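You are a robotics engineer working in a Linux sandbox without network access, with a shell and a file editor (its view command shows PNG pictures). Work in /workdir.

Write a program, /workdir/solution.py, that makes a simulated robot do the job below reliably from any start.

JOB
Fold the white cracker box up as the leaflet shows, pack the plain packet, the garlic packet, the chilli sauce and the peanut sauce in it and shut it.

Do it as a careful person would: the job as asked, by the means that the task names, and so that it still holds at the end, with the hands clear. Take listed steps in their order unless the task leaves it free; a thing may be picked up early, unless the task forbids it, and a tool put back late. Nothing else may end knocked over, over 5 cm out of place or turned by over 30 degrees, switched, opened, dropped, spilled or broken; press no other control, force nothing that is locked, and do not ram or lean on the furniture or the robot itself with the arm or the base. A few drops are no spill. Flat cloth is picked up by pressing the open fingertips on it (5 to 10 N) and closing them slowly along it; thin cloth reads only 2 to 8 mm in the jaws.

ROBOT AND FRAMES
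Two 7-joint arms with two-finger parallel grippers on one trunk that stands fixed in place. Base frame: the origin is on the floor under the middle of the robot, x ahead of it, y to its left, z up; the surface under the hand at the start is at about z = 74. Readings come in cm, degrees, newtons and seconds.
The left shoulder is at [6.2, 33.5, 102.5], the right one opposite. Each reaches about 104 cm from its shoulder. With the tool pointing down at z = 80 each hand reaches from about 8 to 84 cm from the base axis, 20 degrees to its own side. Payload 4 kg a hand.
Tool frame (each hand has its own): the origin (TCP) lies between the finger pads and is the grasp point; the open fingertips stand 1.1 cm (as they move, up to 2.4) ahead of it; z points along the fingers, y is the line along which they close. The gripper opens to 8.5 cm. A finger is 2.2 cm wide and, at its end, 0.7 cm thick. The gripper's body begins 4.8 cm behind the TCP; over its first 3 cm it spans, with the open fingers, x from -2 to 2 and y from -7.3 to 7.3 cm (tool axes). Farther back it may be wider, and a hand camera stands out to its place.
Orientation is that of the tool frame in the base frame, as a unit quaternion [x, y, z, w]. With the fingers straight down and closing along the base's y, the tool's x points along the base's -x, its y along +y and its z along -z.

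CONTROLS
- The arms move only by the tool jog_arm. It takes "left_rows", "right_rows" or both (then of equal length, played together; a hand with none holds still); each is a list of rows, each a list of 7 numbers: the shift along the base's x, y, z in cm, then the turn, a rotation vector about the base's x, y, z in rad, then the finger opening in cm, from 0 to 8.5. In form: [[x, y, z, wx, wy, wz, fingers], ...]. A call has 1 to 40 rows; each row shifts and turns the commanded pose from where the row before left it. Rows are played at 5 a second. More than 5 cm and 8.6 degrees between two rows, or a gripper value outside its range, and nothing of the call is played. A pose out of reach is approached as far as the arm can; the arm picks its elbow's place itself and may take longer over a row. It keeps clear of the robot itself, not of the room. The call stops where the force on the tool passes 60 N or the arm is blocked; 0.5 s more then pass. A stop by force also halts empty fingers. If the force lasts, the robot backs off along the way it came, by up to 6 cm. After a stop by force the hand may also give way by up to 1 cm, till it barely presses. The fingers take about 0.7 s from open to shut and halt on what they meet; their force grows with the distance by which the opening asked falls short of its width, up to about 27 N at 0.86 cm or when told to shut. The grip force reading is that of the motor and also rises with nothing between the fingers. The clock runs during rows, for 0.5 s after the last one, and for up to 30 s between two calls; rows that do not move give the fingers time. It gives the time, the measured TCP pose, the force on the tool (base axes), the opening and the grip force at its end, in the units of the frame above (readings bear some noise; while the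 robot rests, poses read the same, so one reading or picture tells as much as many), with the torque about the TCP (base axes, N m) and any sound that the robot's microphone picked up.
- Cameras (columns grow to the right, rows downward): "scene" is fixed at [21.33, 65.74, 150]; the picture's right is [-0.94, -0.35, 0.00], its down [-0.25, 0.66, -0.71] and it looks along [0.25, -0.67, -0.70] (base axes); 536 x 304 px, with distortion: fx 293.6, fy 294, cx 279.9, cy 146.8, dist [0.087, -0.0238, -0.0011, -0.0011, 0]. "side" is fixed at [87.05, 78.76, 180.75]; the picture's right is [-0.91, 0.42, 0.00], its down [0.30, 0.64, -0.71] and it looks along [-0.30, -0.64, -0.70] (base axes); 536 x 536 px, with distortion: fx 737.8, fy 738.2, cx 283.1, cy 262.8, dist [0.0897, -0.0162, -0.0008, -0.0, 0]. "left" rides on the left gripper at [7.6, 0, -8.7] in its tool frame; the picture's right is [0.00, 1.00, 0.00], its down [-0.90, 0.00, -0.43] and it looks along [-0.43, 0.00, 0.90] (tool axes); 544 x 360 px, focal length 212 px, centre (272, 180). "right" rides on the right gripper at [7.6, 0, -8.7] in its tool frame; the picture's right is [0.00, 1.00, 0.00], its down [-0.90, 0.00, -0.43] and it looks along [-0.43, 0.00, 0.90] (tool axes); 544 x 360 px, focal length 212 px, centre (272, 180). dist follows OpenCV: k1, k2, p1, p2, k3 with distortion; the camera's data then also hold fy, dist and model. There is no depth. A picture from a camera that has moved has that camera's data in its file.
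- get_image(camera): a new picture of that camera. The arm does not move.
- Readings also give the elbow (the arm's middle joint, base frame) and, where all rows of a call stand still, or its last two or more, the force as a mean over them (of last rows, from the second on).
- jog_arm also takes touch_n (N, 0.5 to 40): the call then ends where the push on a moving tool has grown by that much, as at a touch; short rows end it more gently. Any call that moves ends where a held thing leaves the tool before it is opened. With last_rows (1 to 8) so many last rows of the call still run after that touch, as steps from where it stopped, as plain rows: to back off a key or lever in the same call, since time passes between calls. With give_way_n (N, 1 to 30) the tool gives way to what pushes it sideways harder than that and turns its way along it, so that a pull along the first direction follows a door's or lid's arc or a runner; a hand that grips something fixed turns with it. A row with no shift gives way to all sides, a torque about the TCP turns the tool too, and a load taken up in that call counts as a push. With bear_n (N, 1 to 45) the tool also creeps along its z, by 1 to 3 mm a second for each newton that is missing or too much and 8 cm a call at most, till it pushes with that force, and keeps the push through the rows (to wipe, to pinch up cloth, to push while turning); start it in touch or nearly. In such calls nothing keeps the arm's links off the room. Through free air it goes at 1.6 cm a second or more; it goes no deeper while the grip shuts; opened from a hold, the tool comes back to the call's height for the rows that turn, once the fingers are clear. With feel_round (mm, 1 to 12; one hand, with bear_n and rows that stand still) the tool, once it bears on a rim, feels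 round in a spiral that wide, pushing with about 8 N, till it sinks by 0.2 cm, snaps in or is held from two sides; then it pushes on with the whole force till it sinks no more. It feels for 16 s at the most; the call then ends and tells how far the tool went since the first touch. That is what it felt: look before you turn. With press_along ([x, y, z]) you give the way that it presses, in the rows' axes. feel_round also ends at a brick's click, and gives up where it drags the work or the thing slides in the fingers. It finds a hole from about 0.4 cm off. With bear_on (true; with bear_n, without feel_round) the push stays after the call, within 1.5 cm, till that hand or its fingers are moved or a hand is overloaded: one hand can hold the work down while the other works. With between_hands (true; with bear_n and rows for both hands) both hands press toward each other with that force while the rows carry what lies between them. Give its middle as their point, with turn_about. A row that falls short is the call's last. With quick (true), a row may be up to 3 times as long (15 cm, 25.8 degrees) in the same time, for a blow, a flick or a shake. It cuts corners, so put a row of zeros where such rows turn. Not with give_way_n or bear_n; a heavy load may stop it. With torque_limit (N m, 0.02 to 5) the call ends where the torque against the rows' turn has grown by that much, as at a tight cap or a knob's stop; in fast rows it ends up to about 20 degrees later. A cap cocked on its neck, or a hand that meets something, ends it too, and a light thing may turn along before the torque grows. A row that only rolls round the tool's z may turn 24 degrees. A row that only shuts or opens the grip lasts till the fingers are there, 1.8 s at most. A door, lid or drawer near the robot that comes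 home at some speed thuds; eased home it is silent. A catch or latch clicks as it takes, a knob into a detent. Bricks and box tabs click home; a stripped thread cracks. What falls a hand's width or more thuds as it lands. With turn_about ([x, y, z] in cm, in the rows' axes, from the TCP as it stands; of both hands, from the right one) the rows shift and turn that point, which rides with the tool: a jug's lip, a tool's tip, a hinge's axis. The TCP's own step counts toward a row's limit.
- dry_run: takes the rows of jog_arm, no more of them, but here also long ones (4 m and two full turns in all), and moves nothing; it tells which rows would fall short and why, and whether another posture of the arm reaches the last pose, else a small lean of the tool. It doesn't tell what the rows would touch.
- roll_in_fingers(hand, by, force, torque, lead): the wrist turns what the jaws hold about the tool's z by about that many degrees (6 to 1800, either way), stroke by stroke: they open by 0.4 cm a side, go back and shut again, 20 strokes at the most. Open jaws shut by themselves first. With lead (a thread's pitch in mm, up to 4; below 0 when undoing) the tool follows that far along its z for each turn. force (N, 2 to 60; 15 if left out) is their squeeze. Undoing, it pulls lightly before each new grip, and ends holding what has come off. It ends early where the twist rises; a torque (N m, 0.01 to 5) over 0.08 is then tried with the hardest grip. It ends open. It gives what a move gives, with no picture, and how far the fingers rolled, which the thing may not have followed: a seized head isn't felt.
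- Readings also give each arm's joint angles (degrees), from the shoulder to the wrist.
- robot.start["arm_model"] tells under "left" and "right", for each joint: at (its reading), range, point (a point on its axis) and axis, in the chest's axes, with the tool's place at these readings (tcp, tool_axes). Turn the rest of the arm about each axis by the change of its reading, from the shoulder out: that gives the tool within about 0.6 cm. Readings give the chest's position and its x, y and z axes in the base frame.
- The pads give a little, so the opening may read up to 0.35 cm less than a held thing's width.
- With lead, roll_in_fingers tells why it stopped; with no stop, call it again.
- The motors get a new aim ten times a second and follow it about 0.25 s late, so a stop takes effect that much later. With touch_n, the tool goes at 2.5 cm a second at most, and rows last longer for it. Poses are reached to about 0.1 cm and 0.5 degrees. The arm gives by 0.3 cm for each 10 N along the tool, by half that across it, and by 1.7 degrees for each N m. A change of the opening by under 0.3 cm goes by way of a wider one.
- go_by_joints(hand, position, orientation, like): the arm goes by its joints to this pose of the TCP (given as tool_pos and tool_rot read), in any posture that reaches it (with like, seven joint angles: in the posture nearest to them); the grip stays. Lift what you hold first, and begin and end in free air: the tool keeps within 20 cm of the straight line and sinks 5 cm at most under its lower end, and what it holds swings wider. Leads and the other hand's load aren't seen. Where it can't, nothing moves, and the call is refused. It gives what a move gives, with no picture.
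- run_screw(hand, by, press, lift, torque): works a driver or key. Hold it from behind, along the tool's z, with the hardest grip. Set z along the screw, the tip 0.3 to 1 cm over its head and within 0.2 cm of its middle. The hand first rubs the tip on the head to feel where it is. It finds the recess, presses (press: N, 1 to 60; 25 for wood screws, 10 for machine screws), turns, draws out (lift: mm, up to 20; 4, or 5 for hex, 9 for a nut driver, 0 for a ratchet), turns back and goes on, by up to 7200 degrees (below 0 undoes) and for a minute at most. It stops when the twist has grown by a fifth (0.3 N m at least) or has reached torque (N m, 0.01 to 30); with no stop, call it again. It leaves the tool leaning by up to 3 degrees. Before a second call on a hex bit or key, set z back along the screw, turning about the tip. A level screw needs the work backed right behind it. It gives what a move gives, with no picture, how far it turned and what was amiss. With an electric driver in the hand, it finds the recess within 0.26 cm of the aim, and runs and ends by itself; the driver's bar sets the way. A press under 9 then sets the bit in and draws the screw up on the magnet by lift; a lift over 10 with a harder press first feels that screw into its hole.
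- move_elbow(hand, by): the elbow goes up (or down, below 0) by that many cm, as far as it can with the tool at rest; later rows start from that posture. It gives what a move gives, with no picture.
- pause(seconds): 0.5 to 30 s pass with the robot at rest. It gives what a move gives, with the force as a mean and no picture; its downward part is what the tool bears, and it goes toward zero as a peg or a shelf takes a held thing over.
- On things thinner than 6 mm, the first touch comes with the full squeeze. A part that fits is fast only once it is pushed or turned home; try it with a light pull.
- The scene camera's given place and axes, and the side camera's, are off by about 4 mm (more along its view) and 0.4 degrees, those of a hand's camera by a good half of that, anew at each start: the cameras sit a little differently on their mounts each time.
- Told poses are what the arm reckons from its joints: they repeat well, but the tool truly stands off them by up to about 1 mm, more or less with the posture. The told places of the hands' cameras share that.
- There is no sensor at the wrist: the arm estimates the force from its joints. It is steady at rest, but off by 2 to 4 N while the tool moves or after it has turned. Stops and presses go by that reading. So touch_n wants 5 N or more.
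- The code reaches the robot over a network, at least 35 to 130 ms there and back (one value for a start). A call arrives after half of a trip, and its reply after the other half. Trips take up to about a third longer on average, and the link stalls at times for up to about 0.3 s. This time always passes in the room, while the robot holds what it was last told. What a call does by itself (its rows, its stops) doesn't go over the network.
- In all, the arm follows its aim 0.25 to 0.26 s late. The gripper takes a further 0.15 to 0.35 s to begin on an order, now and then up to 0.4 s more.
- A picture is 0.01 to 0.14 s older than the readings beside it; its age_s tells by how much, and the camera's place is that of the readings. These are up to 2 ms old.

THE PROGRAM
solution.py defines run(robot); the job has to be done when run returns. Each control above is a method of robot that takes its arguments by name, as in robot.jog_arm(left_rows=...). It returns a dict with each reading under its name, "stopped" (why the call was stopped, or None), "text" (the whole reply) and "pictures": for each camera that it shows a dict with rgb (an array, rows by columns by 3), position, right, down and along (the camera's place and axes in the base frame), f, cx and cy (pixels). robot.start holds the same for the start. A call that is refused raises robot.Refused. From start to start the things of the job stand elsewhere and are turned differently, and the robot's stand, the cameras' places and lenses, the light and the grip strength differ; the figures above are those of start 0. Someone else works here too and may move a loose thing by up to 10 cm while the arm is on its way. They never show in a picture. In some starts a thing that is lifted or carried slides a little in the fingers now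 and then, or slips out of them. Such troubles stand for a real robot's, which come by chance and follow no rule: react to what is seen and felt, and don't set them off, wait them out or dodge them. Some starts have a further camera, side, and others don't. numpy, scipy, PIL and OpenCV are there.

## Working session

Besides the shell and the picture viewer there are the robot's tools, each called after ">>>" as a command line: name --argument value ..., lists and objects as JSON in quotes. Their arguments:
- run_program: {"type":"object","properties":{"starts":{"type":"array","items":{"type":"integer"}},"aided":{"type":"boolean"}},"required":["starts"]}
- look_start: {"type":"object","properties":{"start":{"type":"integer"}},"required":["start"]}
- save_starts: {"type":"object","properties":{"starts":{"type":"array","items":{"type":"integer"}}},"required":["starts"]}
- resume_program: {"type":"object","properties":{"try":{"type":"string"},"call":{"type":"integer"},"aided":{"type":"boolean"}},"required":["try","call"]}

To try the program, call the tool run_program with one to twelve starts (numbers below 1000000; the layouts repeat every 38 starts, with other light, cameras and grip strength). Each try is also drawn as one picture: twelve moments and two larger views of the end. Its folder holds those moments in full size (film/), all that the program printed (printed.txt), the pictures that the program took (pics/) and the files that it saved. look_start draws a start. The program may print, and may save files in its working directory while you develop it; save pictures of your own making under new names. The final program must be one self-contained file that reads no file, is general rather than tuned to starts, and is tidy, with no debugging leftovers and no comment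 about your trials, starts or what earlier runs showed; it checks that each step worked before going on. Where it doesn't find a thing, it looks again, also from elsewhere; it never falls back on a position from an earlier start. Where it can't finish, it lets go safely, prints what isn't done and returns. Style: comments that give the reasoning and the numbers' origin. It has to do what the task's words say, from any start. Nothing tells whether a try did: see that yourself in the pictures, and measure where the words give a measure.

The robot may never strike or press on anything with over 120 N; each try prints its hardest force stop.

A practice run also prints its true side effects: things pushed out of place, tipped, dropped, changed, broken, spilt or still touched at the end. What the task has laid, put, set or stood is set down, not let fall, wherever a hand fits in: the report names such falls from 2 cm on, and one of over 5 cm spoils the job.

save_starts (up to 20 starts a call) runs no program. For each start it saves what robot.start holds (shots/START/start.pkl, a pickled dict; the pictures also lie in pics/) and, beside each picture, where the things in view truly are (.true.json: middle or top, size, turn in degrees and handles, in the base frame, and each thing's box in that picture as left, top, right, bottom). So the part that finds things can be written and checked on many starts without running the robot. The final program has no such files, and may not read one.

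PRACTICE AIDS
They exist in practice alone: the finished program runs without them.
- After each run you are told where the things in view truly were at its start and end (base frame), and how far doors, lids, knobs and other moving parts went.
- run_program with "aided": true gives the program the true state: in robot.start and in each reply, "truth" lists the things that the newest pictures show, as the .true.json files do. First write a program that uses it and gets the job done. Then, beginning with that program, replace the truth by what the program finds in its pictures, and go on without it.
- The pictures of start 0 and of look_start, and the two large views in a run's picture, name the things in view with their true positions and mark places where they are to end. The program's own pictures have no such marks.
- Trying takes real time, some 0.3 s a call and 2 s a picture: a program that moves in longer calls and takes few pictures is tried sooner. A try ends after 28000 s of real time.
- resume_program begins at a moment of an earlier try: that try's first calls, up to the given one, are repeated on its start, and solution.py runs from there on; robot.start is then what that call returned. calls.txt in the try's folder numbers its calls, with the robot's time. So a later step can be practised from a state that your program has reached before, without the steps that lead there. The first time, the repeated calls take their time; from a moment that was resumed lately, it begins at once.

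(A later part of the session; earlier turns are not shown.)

```bash
cd /workdir; ls; wc -l src/*.py; cat src/60_pack.py
```

```text
__pycache__
build
dev
dv
fallback_069.py
final_a.py
lg
mk
pics
pv
runs
shots
solution.py
src
src_v1
src_v2
src_v3
src_v4
src_v5
start0
tools
view
    72 src/00_head.py
    74 src/10_model.py
   314 src/20_vision.py
    83 src/24_table.py
   207 src/26_goods.py
   236 src/30_arms.py
   344 src/40_bench.py
   397 src/50_fold.py
   324 src/60_pack.py
    46 src/90_run.py
  2097 total


# ---------------------------------------------------------------------------------------
# Packing.
# ---------------------------------------------------------------------------------------

# Two rows, with a finger's room between them, and clear of where wings and flap come down.
SLOTS = {PLAIN: (-2.7, 4.1), GARLIC: (-2.7, -2.6), CHILLI: (5.2, 3.5), PEANUT: (5.2, -2.7)}
GRIP_HEIGHT = 1.4   # of the fingertips above a thing's foot
WORLD = Frame(0, 0, 0)


def hand_balls(opening):
    """Balls (x, y, z, radius) that cover the hand, in tool axes from between the fingertips."""
    balls = [(7.6, 0, -11.5, 3), (0, 0, -16, 4.8), (0, 0, -24, 4.8), (0, 0, -32, 6)]
    finger = (0.3, -0.5, 0.6), (0.3, -1.7, 0.6), (0.7, -3, 1), (1.2, -5.5, 1.6)
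    for s in (-1, 1):
        balls.append((0, s * 2.6, -10.5, 3.8))
        balls += [(x, s * (opening / 2 + out), z, radius)
                  for x in (-0.5, 0.5) for out, z, radius in finger]
    return np.array(balls)


class Grip(NamedTuple):
    heading: float  # of the camera's side of the hand
    pitch: float    # lean about the closing line
    roll: float     # lean to the side
    along: float    # from the thing's middle towards the heading
    opening: float

    def rot(self):
        return turn(UP, self.heading) * turn(EX, self.roll) * turn(EY, self.pitch) * upright(EX)

    def point(self):
        """Where the fingertips are, from the middle of the thing's foot."""
        return vec(*self.along * vec(*cs(self.heading)), GRIP_HEIGHT)


class Packer(Folder):
    def within(self, pose):
        x, y, _ = self.frame.local((*pose[:2], 0))
        return abs(x) < SIDE_X and abs(y) < BACK_Y

    def inside(self, name):
        return self.within(self.goods[name])

    def foot(self, name):
        return vec(*self.goods[name][:2], CARD * self.inside(name))

    def in_slot(self, name):
        """Whether a thing lies in the box, close enough to its slot to hinder nothing."""
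        if name not in self.goods:
            return False
        corners = self.frame.local(outline(name, self.goods[name]))
        off = self.frame.local((*self.goods[name][:2], 0))[:2] - SLOTS[name]
        return (np.abs(off).max() < 1.3 and np.abs(corners[:, 0]).max() < 8.6
                and corners[:, 1].min() > -6.4)

    def crowding(self, name):
        """A function that gives the cost of having the fingertips at a point: how deep the hand
        then reaches into anything but the thing named, and how far the arm is stretched."""
        room = self.table.room(least=11)
        near = [np.linspace(faces, np.roll(faces, 1, 1), 40).reshape(-1, 3)
                for faces in card_faces(self.frame, self.angles).values()]
        for other in set(self.goods) - {name}:
            corners = outline(other, self.goods[other]) + UP * (GOODS_HEIGHT - 0.5)
            near += [np.linspace(a, b, 40 // len(corners), endpoint=False)
                     for a, b in zip(corners, np.roll(corners, 1, 0))]
        near = cKDTree(np.concatenate(near))

        def crowding(point, rot, opening):
            point, balls = WORLD.world(point), hand_balls(opening)
            centres = point + rot.apply(balls[:, :3])
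            _, from_wall, height = self.table.frame.local(centres).T
            gaps = np.array([near.query(centres)[0] - 0.4, from_wall - 1.5, height,
                             # The leaflet leans back, and so leaves more room higher up.
                             room(centres) + 0.5 * height]) - balls[:, 3]
            stretch = self.arms.chain[self.packer].stretch(Pose(point, rot))
            return 12 * (np.minimum(gaps, 0) ** 2).sum() + max(0, stretch - 69) ** 2
        return crowding

    def plan_grip(self, name):
        """The grip that keeps the hand clear of everything round a thing, with the least lean.

        A lean about the closing line is kept till the thing is set down. A sideways lean is not:
        the pads tilt the thing to themselves.
        """
        arms, foot, crowding = self.arms, self.foot(name), self.crowding(name)
        headings = self.goods[name][2] + vec(0, 180) if name in PACKETS else range(0, 360, 15)
        options = []
        for choice in product(headings, (0, -10, 10, -20, 20, -30, 30), (0, -8, 8, -16, 16),
                              (0, -1.6, 1.6, -3.2, 3.2) if name in PACKETS else [0], (7.0, 6.0)):
            grip = Grip(*choice)
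            options.append((crowding(foot + grip.point(), grip.rot(), grip.opening)
                            + (grip.pitch / 16) ** 2 + (grip.roll / 9) ** 2
                            + (grip.along / 3) ** 2 + 7 - grip.opening, grip))
        best, least = None, np.inf
        for cost, grip in sorted(options)[:60]:
            for way in (0, 180):
                twist = abs(wrap(self.frame.yaw + way - grip.heading))
                if cost < least and twist < 140:
                    down = grip._replace(heading=way, roll=0)
                    # Towards the near side, the back ear stands in the finger's way.
                    total = cost + twist / 90 + (name == PLAIN) * max(0, -down.point()[0])
                    total += arms.posture(self.packer, self.gripping(foot, grip),
                                          [self.in_box(name, down)])[0]
                    if total < least:
                        best, least = (grip, down), total
        if best is None:
            raise Trouble(f'the {name} is out of reach')
        return best

    def gripping(self, foot, grip, opening=8.5, back=0.0):
        """The hand round a thing whose foot is given in the base frame, or so far back from it."""
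        return self.at(foot + grip.point(), grip.rot(), opening, UP * back, WORLD)

    def in_box(self, name, down, opening=5.0):
        return self.at(vec(*SLOTS[name], CARD) + down.point(), down.rot(), opening)

    def notice(self, name):
        """Update where the goods round one of them are, from higher up if it is not seen."""
        arms, base = self.arms, self.foot(name)[2]
        home = arms.aim[self.packer]
        for shift in ((0, 0, 0), (-3, 3, 5)):
            if any(shift):
                arms.jog(self.packer, home.moved(shift))
            found = self.goods_in(arms.view(self.packer), self.goods[name], 14, base)
            if any(shift):
                arms.jog(self.packer, home)
            self.goods.update((other, pose) for other, pose in found.items()
                              if other == name or not self.within(self.goods.get(other, pose)))
            if name in found:
                return
        del self.goods[name]
        raise Trouble(f'the {name} is not where it was')

    def approach(self, name):
        """Bring the hand over a thing, with a last look from close by. Should it or a neighbour
        have been moved, the grip is planned anew. Gives the grips to take it and to set it down."""
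        for _ in range(3):
            known, (grip, down) = dict(self.goods), self.plan_grip(name)
            self.station(self.packer, self.foot(name) + UP * 17, grip.rot(), 8.5, frame=WORLD,
                         then=[self.gripping(self.foot(name), grip), self.in_box(name, down)])
            for close in (False, True):
                self.notice(name)
                changes = {other: np.abs(wrap(pose - known.get(other, pose + 9), 180))
                           for other, pose in self.goods.items()}
                if any((change > (1.5, 1.5, 12)).any() for change in changes.values()):
                    break
                twist = wrap(self.goods[name][2] - known[name][2], 180)
                aligned = grip._replace(heading=grip.heading + twist)
                if close:
                    return aligned, down
                self.arms.jog(self.packer, self.gripping(self.foot(name), aligned, back=6.6))
        raise Trouble(f'the things round the {name} do not lie still')

    def grasp(self, name, pose, width, back):
        """Feel the way down to a pose from so far back along the fingers, and close them."""
        arms = self.arms
        arms.jog(self.packer, pose.moved(pose.rot.apply(DOWN) * back), still=2)
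        if arms.jog(self.packer, pose, step=0.5, touch_n=10):
            raise Trouble(f'a finger met something beside the {name}')
        # Asking for 0.9 less than the width gives the full grip; the pads give up to 0.35.
        arms.jog(self.packer, pose.moved(opening=width - 0.9), still=5)
        if abs(arms.pose(self.packer).opening - width) > 0.65:
            raise Trouble(f'the {name} is not between the fingers')
        arms.carrying = name

    def carry(self, name, down):
        """Bring the thing over its slot, no higher than it takes to pass goods and walls."""
        arms, start = self.arms, self.arms.aim[self.packer]
        end = self.in_box(name, down, arms.pose(self.packer).opening)
        spin, path = (end.rot * start.rot.inv()).as_rotvec(), []
        for share in np.linspace(0, 1, 14):
            position = start.position + share * (end.position - start.position)
            outside = np.maximum(np.abs(self.frame.local(position)[:2]) - (10, 8.5), 0)
            # 1.2 over the goods, and 1.3 over the walls from where a packet's end may meet them.
            lift = np.interp(np.linalg.norm(outside), (7, 10), (6.4, 4.6))
            rot = Rot.from_rotvec(spin * np.clip((share - 0.25) / 0.6, 0, 1)) * start.rot
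            path.append(Pose(position + UP * lift, rot, start.opening))
        arms.jog(self.packer, *path, step=2.5, swing=6)
        return end.moved(opening=start.opening)

    def set_down(self, name, down):
        arms, end = self.arms, self.carry(name, down)
        if not arms.holds(self.packer):
            raise Trouble(f'the {name} has slipped out')
        arms.jog(self.packer, end, step=0.5, touch_n=6)
        if arms.pose(self.packer).position[2] > end.position[2] + 1.5:
            # It has met a wall or a neighbour: see whether the box is still where it was.
            arms.jog(self.packer, end.moved(UP * 7))
            self.fit(arms.view(self.packer))
            end = self.carry(name, down)
            arms.jog(self.packer, end, step=0.5, touch_n=8)
        self.let_go()

    def inspect(self, *awaited):
        """See which goods lie in the box, from up to three places, as lids glare from some."""
        expected = {*awaited, *filter(self.inside, self.goods)}
        missing = set(expected)
        rot = self.frame.rot.inv() * self.arms.aim[self.packer].rot
        camera = np.sign(rot.apply(EX)[0]) * EX
        for place in (vec(0, -1, 21), vec(0, 3, 19) - 7 * camera, vec(0, -6, 23) + 2 * camera):
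            self.station(self.packer, place, upright(camera), 8.5)
            view = self.look(self.packer)
            found = self.goods_in(view, self.frame.origin, 10, CARD)
            found = {name: pose for name, pose in found.items()
                     if name in expected and self.within(pose)}
            self.goods.update(found)
            missing -= set(found)
            if not missing:
                break
        for name in missing:
            self.goods.pop(name, None)

    def free_spot(self, near):
        """A place on the table's right part with 10 of room round it, or as much as there is."""
        taken = [faces[1] for faces in card_faces(self.frame, self.angles).values()]
        room = self.table.room(taken + [outline(*item) for item in self.goods.items()], least=11)
        spots = self.table.frame.world(list(product(range(12, 33, 2), range(14, 45, 2), [0])))
        worth = np.minimum(room(spots), 10) - np.linalg.norm((spots - near)[:, :2], axis=1) / 20
        return WORLD.local(spots[worth.argmax()])

    def plan_righting(self, name, pose, lie, width):
        """The hand's path from taking a tipped or leaning thing to setting it on a free spot.

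        A cup falls back on its foot from up to 50 off upright, a packet on a face from up to 56;
        30 to 35 are left to that, so that the hand need not lean far.
        """
        middle, crowding = vec(*pose[:2], lie.height), self.crowding(name)
        spot, takes, options = self.free_spot(middle) + UP * 2.6, [], []
        length = (turn(UP, pose[2]) * turn(lie.axis, lie.tilt)).apply(
            3 * EX if name in PACKETS else 0.5 * UP)
        for way, pitch, along, play in product((0, 180), range(-30, 31, 10), (-1, 0, 1),
                                               (2.6, 1.8, 1.1, 0.5)):
            rot = Grip(pose[2] + way + 90 * (name in CUPS), pitch, 0, 0, 0).rot()
            point = middle + along * length
            takes.append((crowding(point, rot, width + play) + crowding(point, rot, width)
                          + (pitch / 20) ** 2 + abs(along) + 2 * (2.6 - play) ** 2,
                          self.at(point, rot, width + play, frame=WORLD)))
        axis = turn(UP, pose[2]).apply(lie.axis)
        tilts = {90: (55, -55), 83: (55,)}.get(lie.tilt, [lie.tilt])
        for (cost, take), tilt, spin in product(sorted(takes, key=itemgetter(0))[:40], tilts,
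                                                range(-90, 91, 30)):
            rot = turn(UP, spin) * turn(axis, -tilt) * take.rot
            put = self.at(spot, rot, width - 0.9, frame=WORLD)
            # With the wrist near the shoulder, a turn of the hand would swing the elbow about.
            cramped = max(0, 42 - self.arms.chain[self.packer].stretch(put))
            cost += (crowding(spot, rot, width + 0.9) + cramped ** 2 / 10 + abs(spin) / 60
                     + 5 * (1 + rot.apply(UP)[2]))
            options.append((cost, [take, Pose(take.position + UP * 7, take.rot, put.opening),
                                   Pose(put.position + UP * 7, take.rot, put.opening),
                                   put.moved(UP * 4), put]))
        for _, path in sorted(options, key=itemgetter(0))[:60]:
            # Up to 4, the joints stay some 10 from their ends and the arm clear of the wall.
            if self.arms.posture(self.packer, path[0], path[1:])[0] < 4:
                return path
        raise Trouble(f'the arm has no room to turn the {name}')

    def turn_upright(self, name, pose, lie):
        """Take a tipped or leaning thing to a free spot and set it there the right way up."""
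        width = GOODS_HEIGHT if lie.tilt == 90 else breadth(name)
        take, *way, put = self.plan_righting(name, pose, lie, width)
        self.station(self.packer, (*pose[:2], 18), take.rot, take.opening, [take, *way], WORLD)
        self.grasp(name, take, width, 7)
        self.arms.jog(self.packer, *way, step=2, swing=5)
        self.arms.jog(self.packer, put.moved(DOWN), step=0.5, touch_n=6)
        self.let_go()
        return put.position * (1, 1, 0)

    def set_right(self, name):
        """See how a thing lies that was lost on the way, as one of the walls may have tipped it."""
        place = self.fallen.pop(name)
        # Beside a wall the fingers have less room than the pictures are exact, so tries differ.
        for aside in (0, 0.4, -0.4, 0.7, -0.7):
            self.inspect()
            views = []
            for offset in ((-7, 0, 18), (0, -12, 21), (0, 12, 21), (5, 0, 18)):
                self.station(self.packer, place + offset, upright(EX), 8.5, frame=WORLD)
                views.append(self.arms.view(self.packer))
            contrast, pose, lie = find_fallen(views, self.table.colour[self.packer], name, place,
                                              self.frame)
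            if contrast < 0.5:      # a true match has 0.7 or more
                return
            if lie.flat():
                self.goods[name] = pose
                return
            self.goods.pop(name, None)
            pose[:2] += aside * vec(*cs(wrap(pose[2], 180) + 90 * (name in PACKETS)))
            try:
                place = self.turn_upright(name, pose, lie)
            except Trouble as trouble:
                print(f'Could not stand the {name} up: {trouble}.')
                self.back_off()
                place = self.fallen.pop(name, place)

    def pack(self, name):
        if self.packer == 'right' and self.tip('left')[1] < 25:
            self.park('left', 28)
        if name in self.fallen:
            self.set_right(name)
        if self.attempt or not any(map(self.inside, self.goods)):
            self.inspect(*{name} - set(self.goods))
        if name not in self.goods:
            self.seek([name])
        if name not in self.goods:
            raise Trouble(f'the {name} is not to be seen')
        if self.in_slot(name):
            return
        grip, down = self.approach(name)
        if not self.in_slot(name):      # seen from close by, it may lie well after all
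            pose = self.gripping(self.foot(name), grip, breadth(name))
            self.grasp(name, pose.moved(opening=grip.opening), breadth(name), 4.2)
            del self.goods[name]
            self.set_down(name, down)
            self.inspect(name)
        if not self.in_slot(name):
            raise Trouble(f'the {name} does not lie in its place')

    def check_goods(self):
        """The last look into the box has shown all four; one that was pushed is put back."""
        for name in SLOTS:
            if not self.in_slot(name):
                self.pack(name)
```

```bash
cd /workdir; cat src/30_arms.py src/90_run.py
```

```text
# ---------------------------------------------------------------------------------------
# Moving.
# ---------------------------------------------------------------------------------------

FINGER_HALF = 1.1       # half the width of a finger, along the tool's x
FINGER_BACK = 0.75      # thickness of a fingertip, along the tool's y
WRIST_LENGTH = 31.0     # from the wrist's centre to the TCP, by the arm's model
LINK_RADIUS = 7.0       # as the arm looks in pictures


def tips_ahead(opening):
    """How far the fingertips stand ahead of the TCP.

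    They swing on links 5.7 long, between the job's 2.4 when shut and 1.1 when open.
    """
    return 2.4 + 5.715 * (np.sqrt(1 - (opening / 11.43 - 0.103) ** 2) - 0.9947)


class Pose:
    def __init__(self, position, rot, opening=0.0):
        self.position, self.rot, self.opening = np.asarray(position, float), rot, opening

    def moved(self, by=(0, 0, 0), opening=None):
        return Pose(self.position + by, self.rot, self.opening if opening is None else opening)


class Chain:
    """Kinematics of one arm; joint angles in radians."""

    def __init__(self, start, hand):
        model, chest = start['arm_model'][hand], np.array(start['chest position'])
        axes = np.array(start['chest axes'])
        self.zero, self.limit = np.radians(model['at']), np.radians(model['range'])
        self.points = np.array(model['point']) @ axes + chest
        self.axes = np.array([unit(a) for a in model['axis']]) @ axes
        self.tcp = np.array(model['tcp']) @ axes + chest
        self.tool = Rot.from_matrix((np.array(model['tool_axes']) @ axes).T).as_matrix()
        self.shoulder = self.points[1]

    def forward(self, q):
        rot, shift, points, axes = np.eye(3), np.zeros(3), [], []
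        steps = Rot.from_rotvec(self.axes * (q - self.zero)[:, None]).as_matrix()
        for point, axis, step in zip(self.points, self.axes, steps):
            points.append(rot @ point + shift)
            axes.append(rot @ axis)
            rot, shift = rot @ step, shift + rot @ (point - step @ point)
        return rot @ self.tcp + shift, rot @ self.tool, np.array(points), np.array(axes)

    def solve(self, pose, swivel):
        """Joint angles for a pose, elbow up, with the upper arm turned by `swivel`; or None."""
        goal = pose.rot.as_matrix()
        wrist = pose.position - WRIST_LENGTH * goal[:, 2] - self.shoulder
        heading = np.arctan2(wrist[1], wrist[0]) * self.axes[0, 2]
        q = vec(heading, 0.5, 0, 1.4, 0, 1.2, 0)
        _, rot, _, axes = self.forward(q)
        q[6] = np.arctan2(np.cross(rot[:, 0], goal[:, 0]) @ axes[6], rot[:, 0] @ goal[:, 0])
        q = self.approach(q, pose, swivel)
        return None if q is None or np.sin(q[5]) < 0 else wrap(q, 2 * np.pi)

    def approach(self, q, pose, swivel=None):
        """Go to a pose by the least joint motion, as the robot does with rows; or None."""
        goal, count = pose.rot.as_matrix(), 6 if swivel is None else 7
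        for _ in range(40):
            tcp, rot, points, axes = self.forward(q)
            miss = np.r_[(pose.position - tcp) / 30, Rot.from_matrix(goal @ rot.T).as_rotvec(),
                         (swivel or 0.0) - q[2]][:count]
            if np.abs(miss).max() < 2e-3:
                return q
            jacobian = np.vstack([np.cross(axes, tcp - points).T / 30, axes.T, np.eye(7)[2]])
            jacobian = jacobian[:count]
            step = jacobian.T @ np.linalg.solve(jacobian @ jacobian.T + 1e-4 * np.eye(count), miss)
            q = q + step * min(1, 0.3 / np.abs(step).max())
        return None

    def body(self, q):
        """Points along the upper arm, the forearm and the wrist."""
        tcp, rot, points, _ = self.forward(q)
        knots = [points[1], points[3], points[5], tcp - 14 * rot[:, 2]]
        return np.concatenate([np.linspace(a, b, 8)[1:] for a, b in zip(knots, knots[1:])])

    def stretch(self, pose):
        return np.linalg.norm(pose.position - pose.rot.apply(UP) * WRIST_LENGTH - self.shoulder)


class Arms:
    """The robot, with the commanded poses that its relative rows add up to."""

    def __init__(self, robot):
        self.robot, self.state = robot, dict(robot.start)
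        self.chain = {hand: Chain(robot.start, hand) for hand in HANDS}
        self.aim = {hand: self.pose(hand) for hand in HANDS}
        self.mount = {hand: np.zeros(6) for hand in HANDS}
        self.wall = None    # a frame whose x runs along the wall at the table's right end
        self.heard = ''
        self.carrying = None    # the name of the thing in the fingers

    def pose(self, hand):
        return Pose(self.state[hand + '_tool_pos'], Rot.from_quat(self.state[hand + '_tool_rot']),
                    float(np.clip(self.state[hand + '_opening'], 0, 8.5)))

    def force(self, hand):
        return np.array(self.state[hand + '_wrist_force'], float)

    def holds(self, hand):
        return self.pose(hand).opening > self.aim[hand].opening + 0.15

    def joints(self, hand):
        return np.radians(self.state[hand + '_joint angles'])

    def call(self, name, **arguments):
        try:
            reply = getattr(self.robot, name)(**arguments)
        except self.robot.Refused as refusal:
            raise Trouble(f'{name} was refused: {refusal}') from None
        self.state.update(reply)
        self.heard += ''.join(line for line in reply['text'].splitlines()
                              if line.startswith('heard'))
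        return reply

    def view(self, camera):
        return self.as_view(camera, self.call('get_image', camera=camera)['pictures'][camera])

    def as_view(self, camera, picture):
        if camera in HANDS:
            return View(camera, picture, self.pose(camera).opening, self.mount[camera])
        return View(camera, picture)

    def wait(self, seconds):
        self.call('pause', seconds=seconds)

    def sync(self, hand):
        self.aim[hand] = self.pose(hand).moved(opening=self.aim[hand].opening)

    def jog(self, hand, *path, step=3.5, swing=8.0, still=0, **options):
        """Follow a path of poses; a stop that was not asked for raises Trouble.

        `step` and `swing` are the most that a row does; the robot allows 5 and 8.6.
        """
        other = OTHER[hand]
        rows, ends, last, kept = [], [], self.aim[hand], self.aim[other]
        for pose in path:
            shift, spin = pose.position - last.position, (pose.rot * last.rot.inv()).as_rotvec()
            count = int(max(np.linalg.norm(shift) / step, np.degrees(np.linalg.norm(spin)) / swing)
                        - 1e-6) + 1
            for opening in np.linspace(last.opening, pose.opening, count + 1)[1:]:
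                rows.append([*map(float, np.r_[shift, spin] / count), float(opening)])
            ends.append(len(rows))
            last = pose
        rows += [[0.0] * 6 + [float(last.opening)]] * (still + (not rows))
        for first in range(0, len(rows), 40):
            stopped = self.call('jog_arm', **{hand + '_rows': rows[first:first + 40]},
                                **options)['stopped']
            if stopped:
                break
        self.aim[hand] = last
        # A stop sets the commanded poses of both hands to the measured ones.
        for synced in HANDS if stopped else [hand] * bool(options):
            self.sync(synced)
        lost = re.search(r'row (\d+).*left the tool', stopped or '')
        if lost and not self.carrying:
            # Card that slides out of a pinch is no loss: lean on the box again and go on.
            self.jog(other, kept, step=0.4)
            rest = [pose for pose, end in zip(path, ends) if end >= first + int(lost[1])]
            return self.jog(hand, *rest, step=step, swing=swing, still=still, **options)
        if lost or (stopped and 'touch_n' not in options):
            raise Trouble(f'a move of the {hand} hand ended early: {stopped}')
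        return stopped

    def press(self, hand, force, direction, *path, still=0, **options):
        self.jog(hand, *path, still=still, bear_n=force,
                 press_along=[float(d) for d in direction], **options)

    def leave(self, hand, by, **options):
        """Move out of a contact. The commanded pose lies up to 2 deeper than the measured one."""
        self.sync(hand)
        self.jog(hand, self.aim[hand].moved(by), **options)
        self.sync(hand)

    def posture(self, hand, goal, then=()):
        """(cost, joint angles) for a pose, best clear of limits, wall and the other arm.

        The poses `then`, to which rows will lead on from there, count as well.
        """
        chain, other = self.chain[hand], OTHER[hand]
        other_body = self.chain[other].body(self.joints(other))[5:]

        def cost(q):
            # Margins for what rows add later: 20 at the joints, 8 between the arms, 9 at the wall.
            room = np.degrees(np.minimum(q - chain.limit[:, 0], chain.limit[:, 1] - q))
            body = chain.body(q)
            apart = np.linalg.norm(body[:, None] - other_body, axis=2).min(1)
            total = ((np.clip(20 - room, 0, None) ** 2).sum() / 100 + 100 * (room.min() < 1)
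                     + (np.clip(2 * LINK_RADIUS + 8 - apart, 0, None) ** 2).sum() / 100)
            if self.wall:
                gap = self.wall.local(body)[:, 1].min()
                total += max(0, LINK_RADIUS + 9 - gap) ** 2 / 10
            return total
        best, least = None, np.inf
        for swivel in np.radians(np.arange(-60, 61, 12)):
            q = chain.solve(goal, swivel)
            if q is None or cost(q) >= 100:
                continue
            total = abs(swivel) + 0.5 * abs(swivel - self.joints(hand)[2]) + cost(q)
            for later in (chain.approach(q, pose) for pose in then):
                total += 20 if later is None else cost(later)
            if total < least:
                best, least = q, total
        return least, best

    def travel(self, hand, goal, then=()):
        """Rise and go through free air to a pose, by the joints if the posture has to change."""
        rise = min(goal.position[2], TABLE_Z + 22) - self.aim[hand].position[2]
        if rise > 4:
            self.jog(hand, self.aim[hand].moved(UP * rise))
        _, q = self.posture(hand, goal, then)
        if q is None:
            raise Trouble(f'the {hand} hand cannot reach its place')
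        change = np.abs(q - self.joints(hand))
        if change[2] > 0.22 or change.max() > 0.9:
            try:
                stopped = self.call('go_by_joints', hand=hand, position=goal.position.tolist(),
                                    orientation=goal.rot.as_quat().tolist(),
                                    like=np.degrees(q).tolist())['stopped']
            except Trouble:
                stopped = None      # refused: nothing has moved, and rows may still get there
            self.sync(hand)
            if stopped:
                raise Trouble(f'a move of the {hand} hand ended early: {stopped}')
        for _ in range(2):
            self.jog(hand, goal)
            if np.linalg.norm(self.pose(hand).position - goal.position) < 1:
                return
            self.sync(hand)
        raise Trouble(f'the {hand} hand fell short of its place')


def steps(job):
    """(what it does, the method, its arguments), in the order of the leaflet and the job."""
    return [('find the blank', job.survey),
            ('fold the first side up', job.fold_side, True),
            ('slide the blank within reach', job.place_for_walls),
            ('fold the second side up', job.fold_side, False),
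            ('fold the near back ear in', job.fold_ear, 'back', NEAR),
            ('fold the far back ear in', job.fold_ear, 'back', FAR),
            ('bring the front within reach', job.place_for_front),
            ('fold the near front ear in', job.fold_ear, 'front', NEAR),
            ('fold the far front ear in', job.fold_ear, 'front', FAR),
            ('raise the front wall', job.raise_front),
            ('roll the front wall over and lock it', job.lock_front),
            ('make room for the lid', job.place_for_lid),
            ('fold the far wing up', job.fold_wing, FAR),
            ('fold the near wing up', job.fold_wing, NEAR),
            ('fold the flap up', job.fold_flap),
            ('bring the box within reach', job.place_for_packing),
            ('raise the back wall and the lid', job.raise_lid),
            *((f'pack the {name}', job.pack, name) for name in SLOTS),
            ('check the goods', job.check_goods),
            ('shut the lid', job.shut)]


def perform(job, todo):
    """Each step checks itself; one that fails is begun anew from a fresh look."""
    for index, (what, method, *arguments) in enumerate(todo):
        for job.attempt in range(ATTEMPTS):
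            try:
                method(*arguments)
                break
            # A picture that shows nothing of use leaves a fit without data, hence the others.
            except (Trouble, ValueError, LookupError, cv2.error) as trouble:
                print(f'Could not {what}: {trouble}.')
                job.back_off()
        else:
            print('Not done:', '; '.join(step[0] for step in todo[index:]) + '.')
            return
    print('The box is folded, packed and shut.')


def run(robot):
    job = Packer(robot)
    perform(job, steps(job))
```

```bash
cd /workdir; cat src/40_bench.py; cat tools/dr.sh; ls dv dev; cat build
```

```text
# ---------------------------------------------------------------------------------------
# Working on the box.
# ---------------------------------------------------------------------------------------

EASY_STRETCH = 68.0     # from the shoulder to the wrist's centre, of the 73 that an arm has
MOST_GIVE = 3.1         # an arm that is held some 3.5 off its aim counts as blocked
STIFFNESS = vec(14, 14, 20)     # N per cm by which the arm gives, as measured against the table


def upright(camera):
    return tool(DOWN, camera)


class Bench:
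    """The arms and what is known of the box, with the moves that all steps share.

    As a rule the right hand works at the box's front and packs, and the left one works at the
    lid. A `remote` box lies so far to the left that the right hand reaches only its nearest end.
    Then the left hand does most of the work, and turns the box to have it on its own side.
    """

    def __init__(self, robot):
        self.arms, self.table = Arms(robot), Table()
        self.frame, self.angles = None, {}
        self.springy = set()    # creases whose angles are measured anew at every look
        self.remote = False
        self.fore, self.aft, self.packer = 'right', 'left', 'right'
        self.holding = None
        self.attempt = 0        # how often the present step has failed
        self.goods = {}         # name: (x, y, heading) where it was last seen on the table
        self.fallen = {}        # name: the point on the table over which it was lost in a mishap

    def at(self, point, rot, opening=0.0, offset=(0, 0, 0), frame=None):
        """The pose that puts the fingertips, plus an offset in tool axes, at a point."""
        frame = frame or self.frame
        rot = frame.rot * rot
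        return Pose(frame.world(point) - rot.apply(offset + UP * tips_ahead(opening)), rot, opening)

    def side(self, hand):
        """The sign of y on which a hand stays."""
        return 1 if hand == self.aft else -1

    def leaning(self, hand, angle, point=None):
        """The hand leans back to its own side, camera first, and so leaves room for the other.
        To reach a far point it leans more, and towards its shoulder."""
        chain, own = self.arms.chain[hand], EY * self.side(hand)
        home = unit(self.frame.local(chain.shoulder) * (1, 1, 0))
        for share in np.linspace(0, 1, 6):
            c, s = cs(angle + 8 * share)
            rot = tool(-s * unit(own + share * (home - own)) - c * UP, own)
            if point is None or chain.stretch(self.at(point, rot)) < EASY_STRETCH + 1:
                break
        return rot

    def tip(self, hand):
        pose = self.arms.pose(hand)
        return self.frame.local(pose.position + pose.rot.apply(UP * tips_ahead(pose.opening)))

    def press(self, hand, force, direction, *path, **options):
        self.arms.press(hand, force, self.frame.rot.apply(direction), *path, **options)

    def leave(self, hand, by, **options):
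        self.arms.leave(hand, self.frame.rot.apply(by), **options)

    def station(self, hand, point, rot, opening=0.0, then=(), frame=None):
        """Go to a place high over the table, or as near to it as the arm easily gets."""
        arms, goal = self.arms, self.at(point, rot, opening, frame=frame)
        other, side = OTHER[hand], self.side(hand)
        y = self.frame.local(goal.position)[1]
        crowded = side * (y - self.tip(other)[1]) < 17
        stretched_across = self.remote and other == self.fore == 'right'
        if (crowded or stretched_across) and other != self.holding:
            self.park(other, 21 - side * y)
        inward = unit((arms.chain[hand].shoulder - goal.position) * (1, 1, 0))
        while arms.chain[hand].stretch(goal) > EASY_STRETCH:
            goal = goal.moved(inward)
        wrist = goal.position - goal.rot.apply(UP) * WRIST_LENGTH
        goal = goal.moved(arms.wall.rot.apply(EY) * max(0, 19 - arms.wall.local(wrist)[1]))
        arms.travel(hand, goal, then)

    def park(self, hand, aside=0.0):
        """Move a hand out of the way: to its own side of the box, or back from a remote one."""
        arms, side, aim = self.arms, self.side(hand), self.arms.aim[hand]
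        camera = aim.rot.apply(EX)
        if self.remote and hand == 'right':
            x, y, _ = arms.chain[hand].shoulder + 50 * arms.wall.rot.apply(unit((1, 0.2, 0)))
            if np.linalg.norm(aim.position[:2] - (x, y)) > 8:
                arms.travel(hand, Pose((x, y, TABLE_Z + 24), upright(camera), aim.opening))
        else:
            self.station(hand, (-3, side * max(aside, 18 + 2 * side), 22),
                         upright(self.frame.rot.inv().apply(camera)), aim.opening)

    def fit(self, view):
        """Update the box's pose from a view; search for it if it is not where it was."""
        # A short reach keeps the fit off a neighbouring edge, a long one follows a small shift.
        frame, angles, matched, seen = max(
            (fit_box([view], self.frame, self.angles, self.springy, reaches=reaches)
             for reaches in ((12, 6, 3, 3), (4, 3, 3))), key=lambda fit: fit[2])
        if matched < 0.6 * seen:
            start, _ = search_box(view, self.frame, self.angles, np.arange(-30, 31, 3.0), 13)
            other = fit_box([view], start, self.angles, self.springy, reaches=(16, 10, 6, 3, 3))
            if other[2] > matched + 10 and other[2] * seen > 1.2 * matched * other[3]:
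                frame, angles, matched, seen = other
        # The other hand and its shadow may hide much of the rim; 30 samples are 20 of its length.
        good = matched >= max(30, 0.35 * seen)
        if good:
            self.frame, self.angles = frame, angles
        return good

    def look(self, hand, *creases):
        """Find the box, from elsewhere if need be, and measure the creases just worked on."""
        home = self.arms.aim[hand]
        for shift in ((0, 0, 0), (-4, 4 * self.side(hand), 6), (-8, 0, 12)):
            if any(shift):
                self.arms.jog(hand, home.moved(self.frame.rot.apply(shift)))
            view = self.arms.view(hand)
            if self.fit(view):
                break
        else:
            raise Trouble('the box is not to be seen')
        for name in creases:
            self.angles[name] = crease_angle(view, self.frame, self.angles, self.table.wood(), name)
            self.springy.add(name)
        if creases:
            self.fit(view)
        return view

    def survey(self):
        """Find the blank and the table, and set the hand cameras' mounts right."""
        arms = self.arms
        views = [arms.as_view(*item) for item in arms.robot.start['pictures'].items()]
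        for _ in range(3):
            finds = [search_box(view, Frame(45, 0, 0), {}, np.arange(-90, 90, 3.0), 100)
                     for view in views]
            self.frame, score = max(finds, key=lambda found: found[1])
            if score > 0.45:
                break
            for hand in HANDS:
                arms.jog(hand, arms.aim[hand].moved((2, 5 * self.side(hand) + 3, 4)))
            views = [arms.view(camera) for camera in arms.robot.start['pictures']]
        else:
            raise Trouble('the blank is not to be seen')
        self.map_table(views)
        square = Frame(*self.frame.origin[:2], self.table.frame.yaw)
        # Leaning by 30 gains about 15 of reach over the easy 68.
        self.remote = arms.chain['right'].stretch(self.at((0, 0, 0), upright(EX))) > 82
        if self.remote:
            self.packer = 'left'
        else:
            # The right hand starts close to the wall, where a change of posture would swing it.
            self.station('left', (-3, 22, 30), upright(-EX), 8.5, frame=square)
            arms.jog('right', Pose((42, -20, TABLE_Z + 30), arms.aim['right'].rot, 8.5))
        # Seen with the camera on two different sides, a mount's error and the blank's pose
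        # can be told apart.
        views = []
        from_afar = [self.leaning('right', 30, (0, 0, 0))]
        for hand, y, rots in (('left', 8, map(upright, (-EY, -EX))),
                              ('right', -3, from_afar if self.remote else map(upright, (-EY, EX)))):
            for rot in rots:
                self.station(hand, (-1, y, 29), rot, 8.5, frame=square)
                views.append(arms.view(hand))
            if hand == 'left':
                self.map_table(views)
                lid = self.table.frame.local(self.frame.world(EY * FLAP_Y))
                self.station(hand, (19, lid[1], 29), upright(-EX), 8.5, frame=self.table.frame)
                racks = arms.view(hand)
        if not self.fit(views[-1]):
            self.look('right')
        # Were the blank moved meanwhile, the earlier views would not show it at its place.
        same = [view for view in views + [racks]
                if np.abs(fit_box([view], self.frame, {})[0].pose - self.frame.pose).max() < 1.2]
        self.frame = fit_box(same, self.frame, {}, calibrate=True)[0]
        self.table.add(racks, self.frame, over_racks=True)
        self.map_table(views[2:] + [arms.view('scene')])
        self.map_table(self.seek(PACKETS + CUPS))

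    def map_table(self, views):
        for view in views:
            self.table.add(view, self.frame)
        self.table.find_borders(self.frame)
        self.arms.wall = self.table.frame

    def goods_in(self, view, around, span, base=0.0):
        return find_goods(view, self.table.colour[view.hand], around, span, base)

    def seek(self, names):
        """Look over the table's right part from one place after another till all are seen."""
        hand, views, missing = self.packer, [], set(names)
        # The camera looks 25 back at the fingers; with these leaning ahead it sees farther out.
        for x, y, lean in ((22, 22, 10), (38, 22, 24), (14, 22, 0), (34, 42, 24), (16, 50, 10)):
            self.station(hand, (x, y, 29), turn(-EY, lean) * upright(EX), 8.5,
                         frame=self.table.frame)
            views.append(self.arms.view(hand))
            found = self.goods_in(views[-1], self.arms.pose(hand).position, 34)
            self.goods.update((name, found[name]) for name in missing & set(found))
            missing -= set(found)
            if not missing:
                break
        return views

    def hold(self, hand, x, y, against=(0, 0, 0)):
        """Pin the card with one fingertip and look with the other hand.

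        Friction is about 0.3 on either face, so it takes 42 N, braced against the push, to bear
        the 21 N that lift an edge.
        """
        side = self.side(hand)
        for _ in range(3):
            rot = self.leaning(hand, 30, (x, y, 1))
            self.release()
            if np.linalg.norm(self.tip(hand) - (x, y, 3)) > 5:
                self.station(hand, (x - 1, y + 9 * side, 18), rot,
                             then=[self.at((x, y, 1), rot)])
                self.look(hand)
            self.pin(hand, 42 * DOWN + 9.5 * np.asarray(against),
                     self.at((x, y + 2 * side, 5.5), rot), self.at((x, y, 1.25), rot))
            self.look(OTHER[hand])
            if np.linalg.norm(self.tip(hand) - (x, y, 0.85)) < 2:
                return
        raise Trouble('the box does not stay under the holding finger')

    def pin(self, hand, push, *path):
        """Go down a path that ends 0.4 above the card, and lean on it by the arm's own spring.
        Unlike a regulated push, that also holds sideways."""
        arms, push = self.arms, self.frame.rot.apply(push)
        arms.jog(hand, *path, still=2)
        self.holding, idle = hand, arms.force(hand)
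        shift = 0.4 * DOWN + 0.6 * push / STIFFNESS
        for _ in range(5):
            arms.jog(hand, arms.aim[hand].moved(shift), step=0.4, still=2)
            borne = idle - arms.force(hand)
            # A stretched arm is so soft that it has to make do with a share of the force.
            spare = MOST_GIVE - np.linalg.norm(arms.pose(hand).position - arms.aim[hand].position)
            share = min(1, (borne[2] - spare * STIFFNESS[2]) / push[2])
            lack = share * push - borne
            shift = lack / STIFFNESS
            if np.linalg.norm(lack) < 2.5:
                break
        if abs(lack[2]) > 8 or share < 0.5:
            raise Trouble('the box could not be held down')

    def release(self):
        if self.holding:
            self.arms.jog(self.holding, self.arms.aim[self.holding].moved(UP * 5))
            self.holding = None

    def let_go(self):
        """Open the fingers just clear of what they carry, and draw them off it."""
        arms, pose = self.arms, self.arms.pose(self.packer)
        arms.carrying = None
        arms.jog(self.packer, arms.aim[self.packer].moved(opening=pose.opening + 0.9), still=4)
        arms.leave(self.packer, pose.rot.apply(DOWN) * 7)

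    def back_off(self):
        """After a mishap: set down what is carried, let go and lift both hands clear."""
        arms = self.arms
        for hand in sorted(HANDS, key=lambda hand: hand == self.holding):
            try:
                if hand == self.holding:
                    self.release()
                arms.sync(hand)
                if hand == self.packer and arms.carrying:
                    self.fallen[arms.carrying] = arms.pose(hand).position * (1, 1, 0)
                    if arms.holds(hand):
                        arms.jog(hand, arms.aim[hand].moved(DOWN * (self.tip(hand)[2] - 1)),
                                 step=0.5, touch_n=6)
                    self.let_go()
                elif arms.holds(hand):
                    arms.jog(hand, arms.aim[hand].moved(
                        opening=min(8.5, arms.pose(hand).opening + 1.2)), still=3)
                rise = 16 - self.tip(hand)[2]
                if rise > 0:
                    back = arms.aim[hand].moved(arms.aim[hand].rot.apply(DOWN) * min(rise, 4))
                    arms.jog(hand, back, back.moved(UP * max(0, rise - 4)))
                arms.sync(hand)
            except Trouble:
                pass    # the other hand is still to be freed
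        self.holding = None

    def best_place(self, spots, reaches, borne, heading, from_wall=0.0):
        """The pose for the box, at about a heading, that leaves room at the spots (x, y, room)
        where fingers will go, has the wrists' places (hand, x, y) neither too far from the
        shoulder nor too near, and keeps the points `borne` (x, y) on the table."""
        room = self.table.room([outline(*item) for item in self.goods.items()])
        table = self.table.frame
        rim = self.frame.local(rim_points(card_faces(self.frame, self.angles))[0, ::3])
        spots, (hands, *targets) = np.array(spots, float), zip(*reaches)
        shoulders = np.array([self.arms.chain[hand].shoulder[:2] for hand in hands])
        shifts = np.stack(np.meshgrid(*[np.arange(-16, 16.1)] * 2), -1).reshape(-1, 1, 2)

        def places(points, yaw, share=1.0):
            rot = turn(UP, self.frame.yaw + share * (yaw - self.frame.yaw)).as_matrix()[:2, :2]
            return self.frame.origin[:2] + share * shifts + points[:, :2] @ rot.T

        def on_table(points):
            return (points - table.origin[:2]) @ table.rot.as_matrix()[:2, :2]

        def lack(have, want):
            return (np.clip(want - have, 0, None) ** 2).sum(1)
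        best, least = None, np.inf
        for yaw in [self.frame.yaw, *(heading + np.arange(-20, 21, 4))]:
            support = on_table(places(np.array(borne), yaw))[..., 0]
            shares = np.linspace(0, 1, max(4, int(abs(yaw - self.frame.yaw) / 12)))[1:]
            reach = np.linalg.norm(places(np.array(targets).T, yaw) - shoulders, axis=2)
            cost = (sum(lack(room(places(rim, yaw, share)).min(1)[:, None], 1.0) * 20
                        for share in shares)
                    + 2 * lack(room(places(spots, yaw)), spots[:, 2]) + 2 * lack(support, 1.5)
                    + lack(-reach, -64) / 15 + 5 * lack(-reach, -70)
                    + lack(reach, 33) / 10 + 5 * lack(reach, 28)
                    + lack(on_table(places(np.zeros((1, 2)), yaw))[..., 1], from_wall) / 10
                    + ((yaw - heading) / 10) ** 2 + np.linalg.norm(shifts[:, 0], axis=1) / 10)
            if yaw == self.frame.yaw:
                cost[len(cost) // 2] -= 1.5     # staying saves a grip
            if cost.min() < least:
                best = Frame(*(self.frame.origin[:2] + shifts[cost.argmin(), 0]), yaw)
                least = cost.min()
        return best

    def drag(self, hand, spot, camera, goal):
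        """Slide the box to a pose by one of its walls, or as near to it as it comes."""
        arms, rot = self.arms, upright(camera)
        lookout = vec(spot[0] / 2, spot[1] / 2, 22)
        for _ in range(3):
            if (np.abs(goal.pose - self.frame.pose) < (1.5, 1.5, 3)).all():
                return
            self.release()
            self.park(OTHER[hand])
            self.station(hand, lookout, rot, then=[self.at(spot, rot, frame=f)
                                                   for f in (self.frame, goal)])
            self.look(hand)
            arms.jog(hand, self.at(spot + UP * 6, rot, 3.5), self.at(spot, rot, 3.5))
            arms.jog(hand, self.at(spot, rot), still=3)
            way = [Frame(*pose) for pose in np.linspace(self.frame.pose, goal.pose, 6)[1:]]
            try:
                arms.jog(hand, *(self.at(spot + UP * 0.1, rot, frame=f) for f in way),
                         step=1.2, swing=3)
            except Trouble:
                pass    # the look below tells how far the box came
            self.frame = goal
            arms.jog(hand, arms.aim[hand].moved(opening=3.5), still=3)
            arms.jog(hand, arms.aim[hand].moved(UP * 7), self.at(lookout, rot))
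            self.look(hand)
for d in /workdir/runs/$1_*; do echo "#### ${d##*/}"; grep  "STATE\|FALLEN\|^Could\|Not done\|CRASH\|Error\|arm \|is folded" $d/log.txt | grep -v "for practice" | cut -c1-110 | sed 's/ packet\| sauce//; s/yaw [-0-9.]* local//'; done; date
dev:
e01.py
e02.py
e03.py
e04.py
e05.py
e06.py
e07.py
kin.py
lib.py
p2.py
prim.py

dv:
all.py
dbg.py
e1.py
e2.py
e3.py
e4.py
e5.py
e6.py
fine.py
fold.py
survey.py
zz.py
#!/bin/bash
cd /workdir; if [ $# = 0 ]; then cat src/*.py > solution.py; else cat src/*.py dv/dbg.py "${@/#/dv/}" dv/zz.py > solution.py; fi; python3 -m py_compile solution.py
```

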